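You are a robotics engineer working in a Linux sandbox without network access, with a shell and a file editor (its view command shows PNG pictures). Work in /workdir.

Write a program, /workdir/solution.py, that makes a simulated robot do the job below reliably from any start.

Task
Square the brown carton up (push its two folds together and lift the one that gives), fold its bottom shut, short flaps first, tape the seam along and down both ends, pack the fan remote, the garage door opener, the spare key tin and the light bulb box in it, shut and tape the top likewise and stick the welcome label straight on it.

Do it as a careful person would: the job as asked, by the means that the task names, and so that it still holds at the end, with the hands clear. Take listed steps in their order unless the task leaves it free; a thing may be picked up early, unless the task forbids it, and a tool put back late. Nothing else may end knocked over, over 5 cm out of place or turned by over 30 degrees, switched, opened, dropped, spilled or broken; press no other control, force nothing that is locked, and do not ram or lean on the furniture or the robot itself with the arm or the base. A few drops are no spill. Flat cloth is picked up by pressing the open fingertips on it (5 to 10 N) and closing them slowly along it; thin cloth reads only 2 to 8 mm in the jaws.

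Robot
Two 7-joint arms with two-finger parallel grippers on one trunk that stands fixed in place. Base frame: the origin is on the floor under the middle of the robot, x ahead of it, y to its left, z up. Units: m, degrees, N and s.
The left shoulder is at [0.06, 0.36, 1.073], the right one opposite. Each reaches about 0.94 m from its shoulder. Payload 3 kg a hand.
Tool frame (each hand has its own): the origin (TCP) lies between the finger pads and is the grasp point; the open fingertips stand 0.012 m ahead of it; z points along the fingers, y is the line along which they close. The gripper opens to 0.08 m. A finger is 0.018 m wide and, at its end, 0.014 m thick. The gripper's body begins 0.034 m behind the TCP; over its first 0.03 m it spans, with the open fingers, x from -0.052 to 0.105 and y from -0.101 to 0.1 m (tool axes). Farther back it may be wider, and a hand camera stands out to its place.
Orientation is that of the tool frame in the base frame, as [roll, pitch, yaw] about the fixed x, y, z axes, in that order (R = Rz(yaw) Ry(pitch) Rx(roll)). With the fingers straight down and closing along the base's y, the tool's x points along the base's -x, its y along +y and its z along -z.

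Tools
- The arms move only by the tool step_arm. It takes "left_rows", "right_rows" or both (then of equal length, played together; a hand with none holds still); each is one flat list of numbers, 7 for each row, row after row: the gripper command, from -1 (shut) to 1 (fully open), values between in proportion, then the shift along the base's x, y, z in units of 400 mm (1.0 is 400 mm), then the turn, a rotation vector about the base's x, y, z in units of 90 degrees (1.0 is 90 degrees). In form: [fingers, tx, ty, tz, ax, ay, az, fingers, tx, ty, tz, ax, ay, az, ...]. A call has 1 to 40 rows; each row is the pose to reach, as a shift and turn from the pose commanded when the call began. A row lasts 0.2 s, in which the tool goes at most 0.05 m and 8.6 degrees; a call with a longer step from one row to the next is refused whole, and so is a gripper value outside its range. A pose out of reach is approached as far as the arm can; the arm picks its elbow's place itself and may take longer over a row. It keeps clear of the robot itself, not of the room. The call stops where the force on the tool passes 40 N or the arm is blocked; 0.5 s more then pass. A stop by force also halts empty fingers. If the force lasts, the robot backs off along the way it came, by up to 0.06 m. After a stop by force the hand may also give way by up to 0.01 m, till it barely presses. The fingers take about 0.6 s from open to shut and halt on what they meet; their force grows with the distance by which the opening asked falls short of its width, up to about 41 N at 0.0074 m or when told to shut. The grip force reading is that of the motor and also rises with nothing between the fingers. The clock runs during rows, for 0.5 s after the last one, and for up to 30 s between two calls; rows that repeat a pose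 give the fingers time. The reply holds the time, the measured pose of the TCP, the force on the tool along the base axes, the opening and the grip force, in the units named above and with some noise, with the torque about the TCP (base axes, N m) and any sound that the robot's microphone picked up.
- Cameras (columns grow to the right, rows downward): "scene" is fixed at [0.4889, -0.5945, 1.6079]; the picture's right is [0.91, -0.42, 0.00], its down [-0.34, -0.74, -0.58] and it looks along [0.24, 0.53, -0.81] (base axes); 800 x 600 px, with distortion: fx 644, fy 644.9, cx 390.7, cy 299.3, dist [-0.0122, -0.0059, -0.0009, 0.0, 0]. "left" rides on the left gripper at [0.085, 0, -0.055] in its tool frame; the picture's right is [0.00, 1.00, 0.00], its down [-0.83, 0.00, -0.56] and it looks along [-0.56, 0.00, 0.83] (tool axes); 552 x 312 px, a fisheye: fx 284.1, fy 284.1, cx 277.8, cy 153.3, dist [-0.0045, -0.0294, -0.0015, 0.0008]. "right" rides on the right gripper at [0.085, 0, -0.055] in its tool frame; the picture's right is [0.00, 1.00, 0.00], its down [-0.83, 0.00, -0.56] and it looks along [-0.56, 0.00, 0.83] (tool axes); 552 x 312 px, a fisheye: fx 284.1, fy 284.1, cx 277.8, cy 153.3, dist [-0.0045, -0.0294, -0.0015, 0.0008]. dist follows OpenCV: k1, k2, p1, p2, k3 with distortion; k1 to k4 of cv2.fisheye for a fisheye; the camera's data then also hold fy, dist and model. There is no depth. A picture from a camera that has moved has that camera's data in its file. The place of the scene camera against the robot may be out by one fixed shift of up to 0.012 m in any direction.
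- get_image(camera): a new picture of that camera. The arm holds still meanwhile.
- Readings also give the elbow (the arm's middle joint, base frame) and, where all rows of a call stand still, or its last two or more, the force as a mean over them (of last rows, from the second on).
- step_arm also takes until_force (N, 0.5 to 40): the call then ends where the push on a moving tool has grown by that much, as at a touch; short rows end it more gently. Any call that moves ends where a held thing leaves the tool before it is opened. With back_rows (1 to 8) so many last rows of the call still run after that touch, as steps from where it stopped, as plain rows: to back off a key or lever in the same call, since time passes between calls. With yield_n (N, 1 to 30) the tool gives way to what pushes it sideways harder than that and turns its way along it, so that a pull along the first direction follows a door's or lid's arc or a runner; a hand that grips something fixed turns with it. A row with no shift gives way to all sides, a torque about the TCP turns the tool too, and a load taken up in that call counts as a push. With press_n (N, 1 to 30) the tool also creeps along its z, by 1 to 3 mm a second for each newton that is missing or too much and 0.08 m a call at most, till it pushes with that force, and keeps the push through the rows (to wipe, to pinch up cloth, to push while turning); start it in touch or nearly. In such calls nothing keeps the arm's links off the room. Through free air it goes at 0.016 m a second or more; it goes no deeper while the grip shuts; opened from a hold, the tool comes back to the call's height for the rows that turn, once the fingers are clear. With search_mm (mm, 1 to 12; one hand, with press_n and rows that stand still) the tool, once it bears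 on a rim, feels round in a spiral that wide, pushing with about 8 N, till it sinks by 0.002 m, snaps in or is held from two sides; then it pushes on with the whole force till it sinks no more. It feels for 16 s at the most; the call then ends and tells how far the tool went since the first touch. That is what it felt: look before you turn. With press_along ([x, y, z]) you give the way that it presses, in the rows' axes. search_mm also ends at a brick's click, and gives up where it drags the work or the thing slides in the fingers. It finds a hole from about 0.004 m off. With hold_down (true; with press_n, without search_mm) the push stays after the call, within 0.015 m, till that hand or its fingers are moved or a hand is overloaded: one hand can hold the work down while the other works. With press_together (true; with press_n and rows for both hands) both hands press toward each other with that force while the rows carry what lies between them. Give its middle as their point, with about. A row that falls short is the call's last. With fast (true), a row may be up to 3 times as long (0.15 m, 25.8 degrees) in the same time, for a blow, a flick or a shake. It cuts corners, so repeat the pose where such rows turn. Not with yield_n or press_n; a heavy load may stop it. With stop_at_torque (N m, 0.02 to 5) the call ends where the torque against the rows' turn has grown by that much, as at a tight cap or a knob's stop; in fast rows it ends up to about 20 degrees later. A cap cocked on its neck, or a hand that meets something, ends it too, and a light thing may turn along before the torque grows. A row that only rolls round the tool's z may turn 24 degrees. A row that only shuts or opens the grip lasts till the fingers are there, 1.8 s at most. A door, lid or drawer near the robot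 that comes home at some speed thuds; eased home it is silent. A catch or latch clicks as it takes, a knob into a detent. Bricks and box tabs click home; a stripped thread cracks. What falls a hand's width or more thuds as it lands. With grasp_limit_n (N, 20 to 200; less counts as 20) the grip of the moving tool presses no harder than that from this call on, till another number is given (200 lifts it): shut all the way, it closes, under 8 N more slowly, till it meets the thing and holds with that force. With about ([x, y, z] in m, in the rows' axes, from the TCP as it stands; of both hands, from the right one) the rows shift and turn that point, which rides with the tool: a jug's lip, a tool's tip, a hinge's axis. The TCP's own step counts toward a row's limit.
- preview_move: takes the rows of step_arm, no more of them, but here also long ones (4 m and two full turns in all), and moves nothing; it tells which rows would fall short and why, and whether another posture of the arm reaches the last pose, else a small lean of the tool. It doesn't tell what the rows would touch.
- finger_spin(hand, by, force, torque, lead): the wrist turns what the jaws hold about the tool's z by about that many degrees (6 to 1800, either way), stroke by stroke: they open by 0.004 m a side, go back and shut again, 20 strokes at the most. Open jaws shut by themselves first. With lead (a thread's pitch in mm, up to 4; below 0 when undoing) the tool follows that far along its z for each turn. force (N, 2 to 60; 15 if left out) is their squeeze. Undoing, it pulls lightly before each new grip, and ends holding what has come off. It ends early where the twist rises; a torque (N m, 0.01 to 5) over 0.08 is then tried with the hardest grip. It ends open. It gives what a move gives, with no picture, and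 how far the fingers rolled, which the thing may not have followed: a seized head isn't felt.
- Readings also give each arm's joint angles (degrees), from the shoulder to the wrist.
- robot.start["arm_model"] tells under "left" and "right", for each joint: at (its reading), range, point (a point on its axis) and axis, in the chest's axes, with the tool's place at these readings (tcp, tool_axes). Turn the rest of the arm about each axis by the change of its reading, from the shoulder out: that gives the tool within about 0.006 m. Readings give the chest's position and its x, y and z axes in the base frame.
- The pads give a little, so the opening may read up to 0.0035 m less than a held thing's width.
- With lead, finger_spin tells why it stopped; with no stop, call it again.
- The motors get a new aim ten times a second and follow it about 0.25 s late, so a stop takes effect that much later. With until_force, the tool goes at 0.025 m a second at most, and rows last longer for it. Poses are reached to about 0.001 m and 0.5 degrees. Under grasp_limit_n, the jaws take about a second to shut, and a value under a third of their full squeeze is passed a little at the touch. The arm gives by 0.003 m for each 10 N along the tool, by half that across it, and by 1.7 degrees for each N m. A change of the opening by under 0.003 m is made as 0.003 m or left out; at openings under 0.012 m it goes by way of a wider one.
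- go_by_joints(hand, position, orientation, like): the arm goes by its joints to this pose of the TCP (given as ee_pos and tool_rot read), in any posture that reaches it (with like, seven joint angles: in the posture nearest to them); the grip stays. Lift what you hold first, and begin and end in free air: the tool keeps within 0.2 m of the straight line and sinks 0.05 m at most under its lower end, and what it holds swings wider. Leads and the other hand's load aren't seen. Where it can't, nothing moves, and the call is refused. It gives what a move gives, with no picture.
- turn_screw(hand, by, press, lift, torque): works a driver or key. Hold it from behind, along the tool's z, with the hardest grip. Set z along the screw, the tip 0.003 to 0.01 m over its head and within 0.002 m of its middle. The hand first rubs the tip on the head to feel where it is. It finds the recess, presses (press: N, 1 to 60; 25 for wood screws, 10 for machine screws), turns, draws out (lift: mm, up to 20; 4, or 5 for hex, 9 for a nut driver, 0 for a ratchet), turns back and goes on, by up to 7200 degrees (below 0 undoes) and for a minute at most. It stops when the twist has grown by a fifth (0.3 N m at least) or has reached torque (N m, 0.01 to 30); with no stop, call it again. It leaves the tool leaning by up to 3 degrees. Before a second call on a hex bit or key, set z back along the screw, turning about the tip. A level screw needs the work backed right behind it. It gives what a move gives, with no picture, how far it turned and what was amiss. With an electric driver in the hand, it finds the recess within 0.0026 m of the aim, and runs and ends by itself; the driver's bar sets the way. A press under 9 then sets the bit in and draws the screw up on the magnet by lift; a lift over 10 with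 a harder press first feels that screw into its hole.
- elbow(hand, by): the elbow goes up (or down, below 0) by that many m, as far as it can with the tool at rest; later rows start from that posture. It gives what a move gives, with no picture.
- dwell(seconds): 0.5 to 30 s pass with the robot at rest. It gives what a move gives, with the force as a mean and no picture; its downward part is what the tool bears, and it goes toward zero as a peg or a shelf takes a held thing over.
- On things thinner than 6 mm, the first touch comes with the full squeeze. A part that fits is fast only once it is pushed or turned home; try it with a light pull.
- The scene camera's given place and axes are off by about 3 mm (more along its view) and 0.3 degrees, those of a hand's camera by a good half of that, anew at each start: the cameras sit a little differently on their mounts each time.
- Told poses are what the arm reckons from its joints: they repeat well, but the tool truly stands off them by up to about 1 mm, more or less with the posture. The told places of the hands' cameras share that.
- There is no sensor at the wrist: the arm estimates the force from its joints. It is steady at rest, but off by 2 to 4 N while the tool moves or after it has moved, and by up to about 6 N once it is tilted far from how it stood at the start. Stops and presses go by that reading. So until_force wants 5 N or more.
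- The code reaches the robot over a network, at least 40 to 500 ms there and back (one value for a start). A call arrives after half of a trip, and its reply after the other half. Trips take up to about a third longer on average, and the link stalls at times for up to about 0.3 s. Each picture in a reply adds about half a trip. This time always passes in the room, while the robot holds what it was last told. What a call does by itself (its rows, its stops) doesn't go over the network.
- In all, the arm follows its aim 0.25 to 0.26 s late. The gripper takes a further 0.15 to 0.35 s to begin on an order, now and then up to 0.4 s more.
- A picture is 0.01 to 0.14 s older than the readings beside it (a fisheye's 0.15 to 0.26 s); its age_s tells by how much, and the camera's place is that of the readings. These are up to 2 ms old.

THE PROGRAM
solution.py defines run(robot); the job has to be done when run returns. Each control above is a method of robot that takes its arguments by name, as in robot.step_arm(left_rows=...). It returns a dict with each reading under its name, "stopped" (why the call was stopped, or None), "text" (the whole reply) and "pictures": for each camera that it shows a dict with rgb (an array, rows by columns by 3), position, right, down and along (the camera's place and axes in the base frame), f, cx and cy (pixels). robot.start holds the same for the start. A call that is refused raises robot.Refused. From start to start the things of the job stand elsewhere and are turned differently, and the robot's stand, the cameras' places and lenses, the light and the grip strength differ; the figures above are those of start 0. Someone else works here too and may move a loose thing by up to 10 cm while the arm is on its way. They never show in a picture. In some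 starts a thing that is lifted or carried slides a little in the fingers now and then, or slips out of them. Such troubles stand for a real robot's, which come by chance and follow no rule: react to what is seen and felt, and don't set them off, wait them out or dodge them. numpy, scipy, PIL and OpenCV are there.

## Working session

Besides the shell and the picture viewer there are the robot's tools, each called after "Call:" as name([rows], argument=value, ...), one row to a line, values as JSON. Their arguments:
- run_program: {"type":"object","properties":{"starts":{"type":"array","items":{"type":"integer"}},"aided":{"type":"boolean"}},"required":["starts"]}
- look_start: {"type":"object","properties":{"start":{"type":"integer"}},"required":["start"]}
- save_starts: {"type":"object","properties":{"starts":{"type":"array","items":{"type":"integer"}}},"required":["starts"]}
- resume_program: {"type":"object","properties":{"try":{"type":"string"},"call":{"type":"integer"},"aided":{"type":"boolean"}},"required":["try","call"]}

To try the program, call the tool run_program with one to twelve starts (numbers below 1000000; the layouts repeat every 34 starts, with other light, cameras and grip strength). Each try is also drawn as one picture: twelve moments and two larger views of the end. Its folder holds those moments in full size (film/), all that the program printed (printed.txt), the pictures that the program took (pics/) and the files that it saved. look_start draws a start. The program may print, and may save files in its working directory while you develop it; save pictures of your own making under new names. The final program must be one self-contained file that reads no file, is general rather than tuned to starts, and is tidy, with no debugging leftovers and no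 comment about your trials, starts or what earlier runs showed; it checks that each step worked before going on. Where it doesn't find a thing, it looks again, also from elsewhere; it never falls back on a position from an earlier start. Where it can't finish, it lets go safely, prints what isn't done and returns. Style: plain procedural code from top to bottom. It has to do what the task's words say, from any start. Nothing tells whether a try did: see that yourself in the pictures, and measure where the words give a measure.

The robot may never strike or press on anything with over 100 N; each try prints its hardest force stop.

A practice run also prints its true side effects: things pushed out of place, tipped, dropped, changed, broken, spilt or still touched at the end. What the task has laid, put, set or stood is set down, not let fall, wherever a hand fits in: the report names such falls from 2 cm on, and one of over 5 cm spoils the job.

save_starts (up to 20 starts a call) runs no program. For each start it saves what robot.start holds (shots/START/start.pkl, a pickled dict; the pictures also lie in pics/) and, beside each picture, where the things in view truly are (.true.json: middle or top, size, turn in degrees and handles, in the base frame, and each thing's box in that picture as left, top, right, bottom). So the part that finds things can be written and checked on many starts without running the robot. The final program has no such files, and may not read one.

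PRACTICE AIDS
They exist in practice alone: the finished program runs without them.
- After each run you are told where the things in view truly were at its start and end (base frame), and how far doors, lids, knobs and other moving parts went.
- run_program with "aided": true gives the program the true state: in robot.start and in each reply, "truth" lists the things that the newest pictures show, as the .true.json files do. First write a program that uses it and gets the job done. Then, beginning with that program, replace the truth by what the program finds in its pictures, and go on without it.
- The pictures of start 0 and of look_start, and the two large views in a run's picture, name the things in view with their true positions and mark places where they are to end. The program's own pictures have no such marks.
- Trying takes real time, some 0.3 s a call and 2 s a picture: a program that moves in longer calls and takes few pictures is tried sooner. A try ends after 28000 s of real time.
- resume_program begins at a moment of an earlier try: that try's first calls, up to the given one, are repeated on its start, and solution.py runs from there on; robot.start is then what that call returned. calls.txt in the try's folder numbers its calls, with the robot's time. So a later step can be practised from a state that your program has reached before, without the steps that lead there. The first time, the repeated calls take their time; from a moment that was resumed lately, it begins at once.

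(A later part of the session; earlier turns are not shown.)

```bash
cd /workdir; ls w | head -100; wc -l w/p*.py
```

```text
b.png
cr.py
dev.py
dw.py
e1.py
e2.py
e3.py
e_flip.py
e_full.py
e_long.py
e_prep.py
e_short.py
e_short2.py
ed.py
g1.py
g2.py
geo.py
k1.py
k2.py
k3.py
k4.py
k5.py
k6.py
k7.py
k8.py
k9.py
kin.py
lib0.py
lib1.py
lib2.py
m0.png
m1.png
m2.png
mk.sh
mont.py
off.py
old_dw.txt
old_p2d.txt
old_p3.txt
old_p3b.txt
old_p3c.txt
old_p3d.txt
old_p4.txt
old_p4b.txt
old_p4d.txt
old_p5.txt
old_p6b.txt
p1_base.py
p2_vision.py
p3_carton.py
p4_pack.py
p5_label.py
p6_run.py
pr.sh
pv.py
s1.py
s10.py
s11.py
s12.py
s2.py
s3.py
s4.py
s5.py
s6.py
s7.py
s8.py
s9.py
strip.py
sum.sh
t.png
v.sh
  247 w/p1_base.py
  334 w/p2_vision.py
  773 w/p3_carton.py
  161 w/p4_pack.py
   71 w/p5_label.py
   46 w/p6_run.py
   16 w/pv.py
 1648 total
```

```bash
cd /workdir/w; cat p1_base.py
```

```text
"""Square, tape, pack, shut and label a carton with two arms."""
import itertools
import math
from collections import namedtuple
from types import SimpleNamespace

import cv2
import numpy as np
from scipy.linalg import block_diag
from scipy.optimize import least_squares
from scipy.spatial.transform import Rotation

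# ---------------------------------------------------------------- geometry

X, Y, UP = np.eye(3)
HANDS = ("left", "right")
TABLE = 0.74
TIP = 0.012                     # fingertips ahead of the TCP

S = SimpleNamespace()           # the robot, its last reading and what is known of the scene


class Failed(Exception):
    """A step could not be done."""


def need(condition, trouble):
    if not condition:
        raise Failed(trouble)


def vec(*v):
    return np.array(v, float)


def unit(v):
    return np.asarray(v, float) / np.linalg.norm(v)


def sin(degrees):
    return np.sin(np.radians(degrees))


def cos(degrees):
    return np.cos(np.radians(degrees))


def wrap(degrees, period=360):
    return (degrees + period / 2) % period - period / 2


def rot(axis, degrees):
    return Rotation.from_rotvec(unit(axis) * math.radians(degrees)).as_matrix()


def angle_between(R1, R2):
    return math.degrees(Rotation.from_matrix(R1 @ R2.T).magnitude())


def heading(yaw):
    return vec(cos(yaw), sin(yaw), 0)


def yaw_of(v):
    return math.degrees(math.atan2(v[1], v[0]))


def left_of(v):
    return np.cross(UP, v)


def at_height(p, z):
    return vec(p[0], p[1], z)


def frame(z, x):
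    """Tool orientation with the fingers along z and the camera toward x."""
    z = unit(z)
    x = unit(x - z * (x @ z))
    return np.column_stack([x, np.cross(z, x), z])


def lean(toward, degrees):
    """Straight down, swung by so many degrees toward a level direction."""
    return -UP * cos(degrees) + toward * sin(degrees)


DOWN = frame(-UP, -X)


# ---------------------------------------------------------------- motion

def pose(hand):
    R = Rotation.from_euler("xyz", S.reading[hand + "_tool_rot"], degrees=True).as_matrix()
    return vec(*S.reading[hand + "_ee_pos"]), R


def force(hand):
    return vec(*S.reading[hand + "_force"])


def width(hand):
    return S.reading[hand + "_grip_width"]


def note(reading):
    S.reading = reading
    S.heard += " ".join(line for line in reading["text"].splitlines() if line.startswith("heard"))


def rows_through(ways, step, turn):
    """Cut the hands' waypoints (place, orientation, opening; None keeps it) into rows played together."""
    rows = {hand: [] for hand in ways}
    last = {hand: (*S.aim[hand], S.opening[hand]) for hand in ways}
    for i in range(max(len(way) for way in ways.values())):
        legs, count = {}, 1
        for hand, way in ways.items():
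            given = (*way[min(i, len(way) - 1)], None, None)
            p, R, opening = (old if new is None else new for old, new in zip(last[hand], given))
            shift, swing = p - last[hand][0], Rotation.from_matrix(R @ last[hand][1].T).as_rotvec()
            legs[hand] = shift, swing, opening
            count = max(count, np.linalg.norm(shift) / step, math.degrees(np.linalg.norm(swing)) / turn)
        count = math.ceil(count - 1e-6)
        for hand, (shift, swing, opening) in legs.items():
            p, R, _ = last[hand]
            rows[hand] += [(p + shift * k / count, Rotation.from_rotvec(swing * k / count).as_matrix() @ R, opening)
                           for k in range(1, count + 1)]
            last[hand] = rows[hand][-1]
    return rows


def move(left=None, right=None, step=0.04, turn=8.0, hold=0, touch=(), may_stop=False, **options):
    """Take the hands through their waypoints. A stop or falling short fails, or with may_stop gives False.

    The hands named in touch end pressing on something, so their aim stays beyond where they stand.
    """
    ways = {hand: way for hand, way in zip(HANDS, (left, right)) if way}
    rows = {hand: r + r[-1:] * hold for hand, r in rows_through(ways, step, turn).items()}
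    first, total = 0, len(next(iter(rows.values())))
    while first < total:
        end = min(total, first + 40)
        for hand in ways:
            end = next((k for k in range(first, end) if angle_between(rows[hand][k][1], S.aim[hand][1]) > 165), end)
        for hand in ways:
            p0, R0 = S.aim[hand]
            options[hand + "_rows"] = [
                float(v) for p, R, opening in rows[hand][first:end]
                for v in (min(1, opening / 0.04 - 1), *(p - p0) / 0.4,
                          *Rotation.from_matrix(R @ R0.T).as_rotvec() / (math.pi / 2))]
        note(S.robot.step_arm(**options))
        arrived = not S.reading["stopped"]
        for hand in ways:
            p, R, S.opening[hand] = rows[hand][end - 1]
            here = pose(hand)
            if "press_n" in options:
                p = here[0]
            if np.linalg.norm(here[0] - p) > 0.025 or angle_between(here[1], R) > 7:
                arrived = False
            S.aim[hand] = (p, R) if arrived and hand in touch else here
        for hand in [hand for hand in S.taken if width(hand) < 0.012 or "left the tool" in (S.reading["stopped"] or "")]:
            raise Failed(f"the {S.taken.pop(hand)[0]} has slipped out of the fingers")
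        if not arrived:
            need(may_stop, f"a move of the {' and the '.join(ways)} hand ended early ({S.reading['stopped'] or 'out of reach'})")
            return False
        first = end
    return True


def go(hand, *waypoints, touch=False, **options):
    return move(**{hand: waypoints}, touch=(hand,) if touch else (), **options)


def shift(hand, by, **options):
    return go(hand, (S.aim[hand][0] + by,), **options)


def jaws(hand, opening, **options):
    return go(hand, (None, None, opening), **options)


def swing(hand, p, R, like):
    """Go by the joints into the posture nearest to like, or else straight."""
    yaw = yaw_of(R[:, 0])
    M = rot(UP, -yaw) @ R
    angles = [yaw_of((M[1, 1], -M[1, 2])), yaw_of((M[0, 0], -M[2, 0])), yaw]
    try:
        note(S.robot.go_by_joints(hand=hand, position=p.tolist(), orientation=angles, like=[float(q) for q in like]))
        S.aim[hand] = pose(hand)
    except S.robot.Refused:
        go(hand, (p, R), may_stop=True)


def wait(seconds):
    note(S.robot.dwell(seconds=seconds))


def begin(robot):
    S.robot, S.heard, S.taken = robot, "", {}
    note(robot.start)
    S.aim = {hand: pose(hand) for hand in HANDS}
    S.opening = {hand: width(hand) for hand in HANDS}


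# ---------------------------------------------------------------- cameras

CAMERA_PLACE = vec(0.085, 0, -0.055)
CAMERA_AXES = np.column_stack([Y, unit([-0.827, 0, -0.562]), unit([-0.562, 0, 0.827])])


def viewpoint(eye, target, up):
    """Tool pose that puts the hand's camera at eye, looking at target, the picture's top toward up."""
    along = unit(target - eye)
    down = unit(along * (up @ along) - up)
    R = np.column_stack([np.cross(down, along), down, along]) @ CAMERA_AXES.T
    return eye - R @ CAMERA_PLACE, R


def picture(camera):
    return S.robot.get_image(camera=camera)["pictures"][camera]


def remounted(view, offset):
    """A view with its camera shifted (mm) and turned (degrees) along and about its own axes."""
    axes = np.column_stack([view["right"], view["down"], view["along"]])
    right, down, along = (axes @ Rotation.from_rotvec(offset[3:], degrees=True).as_matrix()).T
    return {**view, "position": view["position"] + axes @ offset[:3] / 1000, "right": right, "down": down, "along": along}


def project(view, points):
    """Pixels of points in the base frame; far outside the picture where the camera can't see them."""
    d = np.asarray(points, float) - view["position"]
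    x, y, z = d @ view["right"], d @ view["down"], d @ view["along"]
    k = view["dist"]
    if view["model"] == "fisheye":
        r = np.maximum(np.hypot(x, y), 1e-9)
        t = np.arctan2(r, z)
        scale = t * np.polyval([*k[::-1], 1], t * t) / r
        u, v, unseen = x * scale, y * scale, t > 1.15
    else:
        a, b = x / np.maximum(z, 1e-6), y / np.maximum(z, 1e-6)
        r2 = np.minimum(a * a + b * b, 1.2)
        scale = np.polyval([k[4], k[1], k[0], 1], r2)
        u = a * scale + 2 * k[2] * a * b + k[3] * (r2 + 2 * a * a)
        v = b * scale + 2 * k[3] * a * b + k[2] * (r2 + 2 * b * b)
        unseen = r2 >= 1.2
    pixels = np.stack([view["cx"] + view["f"] * u, view["cy"] + view["fy"] * v], -1) - 0.5
    return np.where(np.asarray(unseen)[..., None], -1000.0, pixels)
```

```bash
cd /workdir/w; cat p2_vision.py
```

```text
# ---------------------------------------------------------------- colours

# Ranges of log brightness, log red/green and log green/blue, all relative to the table's grey.
TINTS = {
    "grey": ((-0.55, 1.5), (-0.11, 0.11), (-0.12, 0.14)),
    "black": ((-4.0, -0.62), (-0.35, 0.14), (-0.45, 0.14)),
    "slate": ((-0.6, 0.6), (-0.2, -0.02), (-0.3, -0.05)),
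    "blue": ((-1.2, 0.3), (-1.2, -0.12), (-1.2, -0.24)),
    "card": ((-2.0, 0.4), (0.105, 0.33), (0.19, 0.55)),
    "tape": ((-1.4, 0.4), (0.24, 0.62), (0.5, 1.1)),
    "red": ((-1.2, 0.5), (0.55, 3.0), (-0.35, 0.35)),
    "yellow": ((-0.8, 0.8), (-0.02, 0.33), (0.55, 3.0)),
    "pale": ((0.0, 1.5), (-0.04, 0.11), (0.26, 0.7)),           # yellow under glare
}


def grid(*axes):
    return np.stack(np.meshgrid(*axes, indexing="ij"), -1)


def block(low, high, spacing=0.007):
    """Points that fill a block."""
    return grid(*(np.linspace(a, b, 1 + math.ceil((b - a) / spacing)) for a, b in zip(low, high))).reshape(-1, 3)


def read(view, image, points):
    """An image's values where a view shows these points (rows by columns of them); NaN where it doesn't."""
    pixels = project(view, points).astype(np.float32)
    return cv2.remap(image, pixels[..., 0], pixels[..., 1], cv2.INTER_LINEAR, borderValue=(np.nan,) * 3)


def develop(view):
    """Add to a picture its colours relative to the table, and how well each pixel has each tint."""
    rgb = cv2.GaussianBlur(view["rgb"].astype(np.float32), (0, 0), 0.7) + 3
    if view["model"] == "fisheye":
        row, column = (np.indices(rgb.shape[:2]) - vec(view["cy"], view["cx"])[:, None, None]) / view["f"]
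        fingers = (row > 0.22 + np.maximum(0, abs(column) - 0.48) * 0.7) & (abs(column) > 0.27 + np.maximum(0, row - 0.45))
        rgb[fingers | (np.hypot(row, column) > 0.97)] = np.nan
    table = np.log(read(view, rgb, grid(np.arange(0.5, 0.85, 0.008), np.arange(-0.9, 0.25, 0.008), [TABLE])[:, :, 0]))
    logs = np.log(rgb) - np.median(table[(np.ptp(table, axis=-1) < 0.22) & (table.max(-1) > math.log(60))], 0)
    plain = ((np.ptp(logs, axis=-1) < 0.15) & (logs.max(-1) > -0.4)).astype(np.float32)[..., None]
    light = cv2.GaussianBlur(np.dstack([np.nan_to_num(logs) * plain, plain]), (0, 0), 25)
    logs -= light[..., :3] / (light[..., 3:] + 0.05)
    view["colour"] = np.exp(logs)
    r, g, b = logs.transpose(2, 0, 1)
    restored = np.where(rgb[..., 0] > 248, np.maximum(r, g + np.minimum(0.2, 0.55 * (g - b))), r)    # red is the first to burn out
    view["bright"] = np.clip(g, -0.2, 0.4)
    for name, ranges in TINTS.items():
        values = np.maximum(np.maximum(restored, g), b), (r if name == "pale" else restored) - g, g - b
        view[name] = np.min([np.clip(np.minimum(value - low, high - value) / soft + 0.5, 0, 1)
                             for value, (low, high), soft in zip(values, ranges, (0.12, 0.04, 0.05))], 0)
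    return view


def tinted(view, tints):
    return np.max([view[tint] for tint in tints.split()], 0)


# ---------------------------------------------------------------- matching shapes

def square(centre, extent, cell, height):
    span = np.arange(-round(extent / cell), round(extent / cell) + 1) * cell
    return grid(centre[0] + span, centre[1] + span, [height])[:, :, 0]


def match(view, tints, weights, places):
    """The likeliest few places of a thing on a level grid: each as its score, x, y and yaw.

    weights tells for a yaw how much each of the tints counts in the cells around the thing's middle.
    """
    maps = [np.nan_to_num(read(view, tinted(view, tint), places)) for tint in tints]
    peaks, distinct = [], []
    for yaw in range(0, 360, 6):
        score = sum(cv2.matchTemplate(seen, weight.astype(np.float32), cv2.TM_CCORR) for seen, weight in zip(maps, weights(yaw)))
        margin = (len(places) - len(score)) // 2
        i, j = np.unravel_index(score.argmax(), score.shape)
        peaks.append((score[i, j], *places[i + margin, j + margin, :2], yaw))
    for peak in sorted(peaks, reverse=True):
        if all(abs(wrap(peak[3] - other[3], 180)) > 15 or math.dist(peak[1:3], other[1:3]) > 0.015 for other in distinct):
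            distinct.append(peak)
    return distinct[:4]


def oblong(length, breadth, along=0.0, across=0.0):
    return lambda u, v: (abs(u - along) < length / 2) & (abs(v - across) < breadth / 2)


def border(length, breadth, gap, thickness):
    return without(*(oblong(length + 2 * d, breadth + 2 * d) for d in (gap + thickness, gap)))


def dots(radius, alongs, across=0.0):
    return lambda u, v: np.min([np.hypot(u - along, v - across) for along in alongs], 0) < radius


def without(whole, part):
    return lambda u, v: whole(u, v) & ~part(u, v)


def outline(parts):
    """Points on the outline of convex plane parts, as blends of all their corners, and its outward normals there."""
    corners = np.vstack(parts).astype(np.float32)
    starts = np.cumsum([0, *map(len, parts)])
    hulls = [a + cv2.convexHull(corners[a:b], returnPoints=False)[:, 0] for a, b in zip(starts, starts[1:])]
    blends, normals = [], []
    for hull in hulls:
        ring = np.append(hull, hull[0])
        way = np.cumsum([0, *np.linalg.norm(np.diff(corners[ring], axis=0), axis=1)])
        count = max(12, round(way[-1] / 3))
        for k in np.interp((np.arange(count) + 0.5) / count * way[-1], way, range(len(ring))):
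            (i, j), share = ring[int(k):int(k) + 2], k % 1
            side = corners[j] - corners[i]
            normal = unit(side)[::-1] * (1, -1)
            outside = (corners[i] + side * share + normal * 2).tolist()
            if all(cv2.pointPolygonTest(corners[other], outside, False) < 0 for other in hulls):
                blends.append(np.bincount((i, j), (1 - share, share), len(corners)))
                normals.append(normal)
    return np.array(blends), np.array(normals)


def edges(view, tints, lines, offsets):
    """The offset at which each line across an outline leaves the tints (or NaN), and whether the line is in view."""
    profile = read(view, tinted(view, tints), lines)
    steps = np.nan_to_num(cv2.filter2D(profile, -1, np.float32([[1] * 6 + [0] + [-1] * 6]) / 6))[:, 6:-6]
    nearest = (steps * (1 - 0.3 * abs(offsets[6:-6]) / offsets[-7])).argmax(1)
    window = nearest[:, None] + np.arange(2, 11)
    slope = np.take_along_axis((np.gradient(read(view, view["colour"], lines), axis=1) ** 2).sum(-1), window, 1) ** 2 + 1e-12
    edge = (slope * offsets[window]).sum(1) / slope.sum(1)
    return np.where(steps.max(1) > 0.45, edge, np.nan), np.isfinite(profile).all(1)


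def fit_outline(view, tints, shape, guess, reaches=(8, 4, 3)):
    """Adjust a shape's parameters till its outline follows the edge of the tints in a view.

    shape gives the corners of its convex parts; reaches are the ranges, in pixels, of the searches for the edge.
    Returns the parameters and the share of the outline that lies on an edge.
    """
    values = vec(*guess)
    axes = frame(np.vstack(shape(*values)).mean(0) - view["position"], view["right"]) / (view["f"], view["f"], 1)

    def seen(parameters):
        rays = [(part - view["position"]) @ np.linalg.inv(axes).T for part in shape(*parameters)]
        return [ray[:, :2] / np.maximum(ray[:, 2:], 0.03) for ray in rays]

    for reach in reaches:
        corners, (blends, normals) = np.vstack(seen(values)), outline(seen(values))
        offsets = np.arange(-reach - 3, reach + 3.1, 0.5)
        lines = (blends @ corners)[:, None] + normals[:, None] * offsets[:, None]
        edge, in_view = edges(view, tints, view["position"] + lines @ axes.T[:2] + axes[:, 2], offsets)
        found = np.isfinite(edge)
        if found.sum() < 12:
            return values, 0.0
        moves = np.stack([np.vstack(seen(values + step)) - corners for step in np.eye(len(values)) * 1e-4], -1) / 1e-4
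        effect = np.einsum("si,sc,cip->sp", normals[found], blends[found], moves, optimize=True)
        effect = np.column_stack([effect, np.ones(len(effect))])        # the last unknown is how far blur swells the outline
        damping, misses = block_diag(0.02 * np.einsum("cip,ciq->pq", moves, moves), 0.05 * len(effect)), edge[found]
        for scale in np.geomspace(reach, reach / 4, 8):
            weighted = effect.T / (1 + (misses / scale) ** 2)
            change = np.linalg.solve(weighted @ effect + damping, weighted @ edge[found])
            misses = edge[found] - effect @ change
        values = values + change[:-1]
    return values, (abs(misses) < 1.6).sum() / max(in_view.sum(), 0.7 * len(in_view))


def placed(x, y, yaw, *parts):
    return [vec(x, y, 0) + np.reshape(part, (-1, 3)) @ rot(UP, yaw).T for part in parts]


def cuboid(length, breadth, low, high, along=0.0, across=0.0):
    return grid((along - length / 2, along + length / 2), (across - breadth / 2, across + breadth / 2), (low, high))


def disc(radius, height, along, across):
    return [vec(along, across, height) + heading(yaw) * radius for yaw in range(0, 360, 15)]


# ---------------------------------------------------------------- things on the table

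FLAT, GUN, LABEL = "flat carton", "tape gun", "welcome label"
TIN, OPENER, REMOTE, BULB = "spare key tin", "garage door opener", "fan remote", "light bulb box"
SIZES = {TIN: vec(0.080, 0.050, 0.024), OPENER: vec(0.070, 0.045, 0.020),
         REMOTE: vec(0.105, 0.040, 0.020), BULB: vec(0.085, 0.038, 0.038)}
LABEL_HEIGHT, LABEL_LENGTH, LABEL_BREADTH = 0.815, 0.114, 0.076
# How the tape gun can come to rest: its roll about its length, and its pitch.
RIGHT_WAY_UP, ON_ITS_BACK, ON_ITS_ROLL, ON_ITS_ROLLER = (0, 0), (180, 4), (-90, 21), (90, 7)
REMOTE_BUTTONS, OPENER_BUTTONS = (-0.018, 0.002, 0.022, 0.042), (-0.015, 0.015)

# To find a thing: patches (tints, weight, region) at a height, within an extent, on cells of some size.
# To place it exactly: parts whose outline is the edge of some tints.
Looks = namedtuple("Looks", "patches height extent cell tints parts")
LOOKS = {
    TIN: Looks([("red", 0.6, border(0.066, 0.034, 0, 0.007)), ("grey", 0.5, oblong(0.06, 0.028)),
                ("red", -0.5, oblong(0.06, 0.028))], 0.764, 0.05, 0.003,
               "grey", [cuboid(0.064, 0.03, 0.764, 0.764)]),
    OPENER: Looks([("black", 0.7, without(oblong(0.068, 0.043), dots(0.014, OPENER_BUTTONS))),
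                   ("black", -0.5, border(0.07, 0.045, 0.006, 0.012)), ("black", -0.7, dots(0.008, OPENER_BUTTONS)),
                   ("grey", 0.3, dots(0.008, OPENER_BUTTONS))], 0.76, 0.07, 0.003,
                  "grey slate", [disc(0.011, 0.761, along, 0) for along in OPENER_BUTTONS]),
    REMOTE: Looks([("slate", 1.0, dots(0.004, REMOTE_BUTTONS, 0.003)),
                   ("slate black", -1.0, without(oblong(0.1, 0.036), dots(0.008, REMOTE_BUTTONS, 0.003))),
                   ("bright", 0.5, oblong(0.1, 0.036)), ("bright", -0.5, border(0.105, 0.04, 0, 0.008))], 0.761, 0.068, 0.002,
                  "slate", [disc(0.0057, 0.761, along, 0.003) for along in REMOTE_BUTTONS]),
    BULB: Looks([("yellow pale", 1.15, oblong(0.085, 0.04)), ("yellow pale", -0.7, border(0.085, 0.04, 0.008, 0.012))],
                0.762, 0.075, 0.003, "yellow pale", [cuboid(0.085, 0.038, TABLE, 0.778)]),
    LABEL: Looks([("grey", 0.4, oblong(0.096, 0.076, -0.009)), ("blue", 0.5, oblong(0.016, 0.07, 0.048)),
                  ("black slate card tape", 0.4, without(oblong(0.1, 0.112, 0.028), oblong(0.116, 0.082)))], 0.816, 0.1, 0.003,
                 "grey", [cuboid(0.096, LABEL_BREADTH, 0.816, 0.816, -0.0095)]),
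    GUN: Looks([("red", 0.5, oblong(0.13, 0.02, -0.087, -0.0175)), ("red", 0.5, dots(0.03, [0.038], 0.0095))], 0.785, 0.16, 0.004,
               "red", [cuboid(0.13, 0.021, 0.754, 0.784, -0.088, -0.0175), disc(0.037, 0.795, 0.036, 0.0095)]),
    FLAT: Looks([("card", 1.0, oblong(0.38, 0.26)), ("card", -1.0, border(0.38, 0.26, 0.005, 0.02))], 0.75, 0.27, 0.006,
                "card", [cuboid(0.375, 0.263, 0.743, 0.751)]),
}


def locate(view, name, near, radius, raised=0.0):
    """A thing's middle and direction, if a view shows it within a radius of a place and raised so far off the table."""
    looks, finds = LOOKS[name], []
    view = {**view, "position": view["position"] - UP * raised}
    cells = square((0, 0), looks.extent, looks.cell, 0)

    def weights(yaw):
        masks = [region(cells @ heading(yaw), cells @ heading(yaw + 90)) for _, _, region in looks.patches]
        return [mask * weight / mask.sum() for mask, (_, weight, _) in zip(masks, looks.patches)]

    places = square(near, looks.extent + radius, looks.cell, looks.height)
    for score, *place in match(view, [tints for tints, _, _ in looks.patches], weights, places):
        (x, y, yaw), quality = fit_outline(view, looks.tints, lambda *at: placed(*at, *looks.parts), place, (5, 3, 3))
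        finds.append((score * min(1, quality / 0.8), vec(x, y, 0), heading(yaw)))
    sure, centre, along = max(finds, key=lambda find: find[0])
    dbg('   locate', name, 'sure %.2f' % sure, centre[:2], round(yaw_of(along), 1), err(name, centre, along))
    if sure < 0.6:
        return locate_fallen_gun(view, near, radius) if name == GUN and S.gun_home else None
    if name == GUN:
        S.gun_rest = RIGHT_WAY_UP
    if name == FLAT:
        slots = [centre - along * 0.03 * way + left_of(along) * np.r_[-0.12:-0.06:0.005, 0.06:0.12:0.005][:, None] for way in (1, -1)]
        darkness = [np.nanmean(read(view, view["colour"], slot[:, None] + along * np.arange(-0.008, 0.009, 0.001)[:, None] + UP * 0.751).min(1))
                    for slot in slots]
        along = along if darkness[0] < darkness[1] else -along
    return centre, along


def gun_model(rest):
    """Points that fill the tape gun as it rests, and the tint of each: 1 for red, 2 for tape, 3 for its side plate."""
    points = block((-0.153, -0.063, -0.029), (0.155, 0.064, 0.027), 0.003)
    u, v, w = points.T
    red = (oblong(0.132, 0.021, -0.087, -0.0175)(u, v) & (abs(w) < 0.015)) | (dots(0.037, [0.038], 0.0095)(u, v) & (w > -0.027))
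    strip = (abs(v + 1.5 * u - 0.16) < 0.004) & (abs(u - 0.11) < 0.025)
    tape = (dots(0.054, [0.038], 0.0095)(u, v) | dots(0.013, [0.1425], -0.051)(u, v) | strip) & (abs(w) < 0.024)
    plate = (u > -0.038) & (v > -0.04 - 0.15 * u) & (v < np.minimum(0.022, 0.073 - 0.85 * u)) & (w < -0.027)
    tints = np.select([red, tape, plate], [1, 2, 3])
    points = points[tints > 0] @ (rot(Y, -rest[1]) @ rot(X, rest[0])).T
    return points + UP * (TABLE - points[:, 2].min()), tints[tints > 0]


def locate_fallen_gun(view, near, radius):
    """The tape gun's middle and direction however it rests, by drawing it as the camera would see it."""
    cell, half, height = 0.004, 52, 0.785

    def find(rest, near, radius):
        model, tints = gun_model(rest)
        eye = view["position"] - at_height(near, 0)

        def weights(yaw):
            points = model @ rot(UP, yaw).T
            order = np.argsort(points @ (eye - UP * height))
            cast = points + (eye - points) * (height - points[:, 2:]) / (eye[2] - points[:, 2:])
            drawing = np.zeros((2 * half + 1,) * 2)
            drawing[tuple(np.clip(np.rint(cast[order, :2] / cell).astype(int) + half, 0, 2 * half).T)] = tints[order]
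            masks = [(drawing == tint).astype(np.float32) for tint in (1, 2)]
            return [(mask - 0.25 * cv2.dilate(mask, np.ones((9, 9)))) * weight / (mask.sum() + 1) for mask, weight in zip(masks, (0.9, 0.45))]

        return match(view, ("red", "tape"), weights, square(near, half * cell + radius, cell, height))[0]

    rests = RIGHT_WAY_UP, ON_ITS_BACK, ON_ITS_ROLL, ON_ITS_ROLLER
    roughly = max(find(rest, near, radius) for rest in rests)[1:3]
    finds = [(*find(rest, roughly, 0.05), rest) for rest in rests]
    sure, x, y, yaw, rest = max(finds); dbg('   fallen gun', np.round([find[0] for find in finds], 2), '%.3f %.3f %d' % (x, y, yaw), rest, err(GUN, vec(x, y, 0), heading(yaw)))
    if sure > 0.5:
        S.gun_rest = rest
        return vec(x, y, 0), heading(yaw)


def share(views, tints, points):
    """How much of these points have the tints, in the view that shows it best."""
    return max(np.nan_to_num(read(view, tinted(view, tints), np.reshape(points, (1, -1, 3)))).mean() for view in views)


# ---------------------------------------------------------------- the carton once it is opened

HALF_LENGTH, HALF_WIDTH = 0.11375, 0.0835
FLAP = 0.082
BOTTOM_RIM, TOP_RIM = 0.922, 0.843      # height of the long flaps' creases, with that face up


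# How far the left and the right long flap are bent at each stage of shutting a face.
STAGES = {"open": (0, 0), "short flaps in": (0, 0), "half creased": (40, 0), "creased": (40, 40), "shut": (90, 90)}


def box_shape(rim, stage):
    """The standing carton by its place and skew, with its flaps as they are at a stage of shutting it."""
    parts = [cuboid(2 * HALF_LENGTH, 2 * HALF_WIDTH - 0.01, TABLE, rim), cuboid(2 * HALF_LENGTH - 0.01, 2 * HALF_WIDTH, TABLE, rim)]
    for side, fold in zip((1, -1), STAGES[stage]):
        parts.append(cuboid(0.216, 0.0035, 0, FLAP) @ rot(X, side * fold).T + (0, side * 0.0815, rim))
        if stage == "open":
            parts.append(cuboid(0.0035, 0.152, rim, rim + FLAP - 0.003, side * 0.112))
    parts[:2] = [np.vstack(parts[:2])]
    return lambda x, y, yaw, skew: placed(x, y, yaw, *(part + part[..., 1:2] * X * sin(skew) for part in parts))


def tube_shape(slant):
    """The carton lying on its side, by the middle of the wall that it lies on and the others' lean beyond a slant."""
    tube = cuboid(2 * HALF_LENGTH, 0.263, 0, 2 * HALF_WIDTH)
    return lambda x, y, yaw, skew: placed(
        x, y, yaw, tube * (1, 1, cos(slant + skew)) + tube[..., 2:] * X * sin(slant + skew) + UP * TABLE)


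def upended_shape(x, y, yaw, skew):
    """The carton with its bottom shut, standing on one end."""
    box = cuboid(0.184, 2 * HALF_WIDTH, TABLE, TABLE + 2 * HALF_LENGTH)
    return placed(x, y, yaw, box + box[..., 1:2] * UP * sin(skew))


def locate_carton(views, shapes, centre, along):
    """Which of the shapes the carton has, with its middle, direction and skew; the search spreads out from a guess."""
    for dx, dy in sorted(itertools.product((0, -0.055, 0.055, -0.11, 0.11), repeat=2), key=np.linalg.norm):
        guess, finds = (centre[0] + dx, centre[1] + dy, yaw_of(along), 0), []
        for number, shape in enumerate(shapes):
            best = max((fit_outline(view, "card tape", shape, guess, (24, 16, 10, 5)) for view in views), key=lambda fit: fit[1])[0]
            values, qualities = map(np.array, zip(*(fit_outline(view, "card tape", shape, best) for view in views)))
            finds.append((qualities.mean() * (np.ptp(values[:, :2], axis=0).max() < 0.02), number, *values.mean(0)))
        quality, number, x, y, yaw, skew = max(finds); dbg('   carton', np.round([find[0] for find in finds], 2))
        if quality > 0.63:
            return number, vec(x, y, 0), heading(yaw), skew
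```

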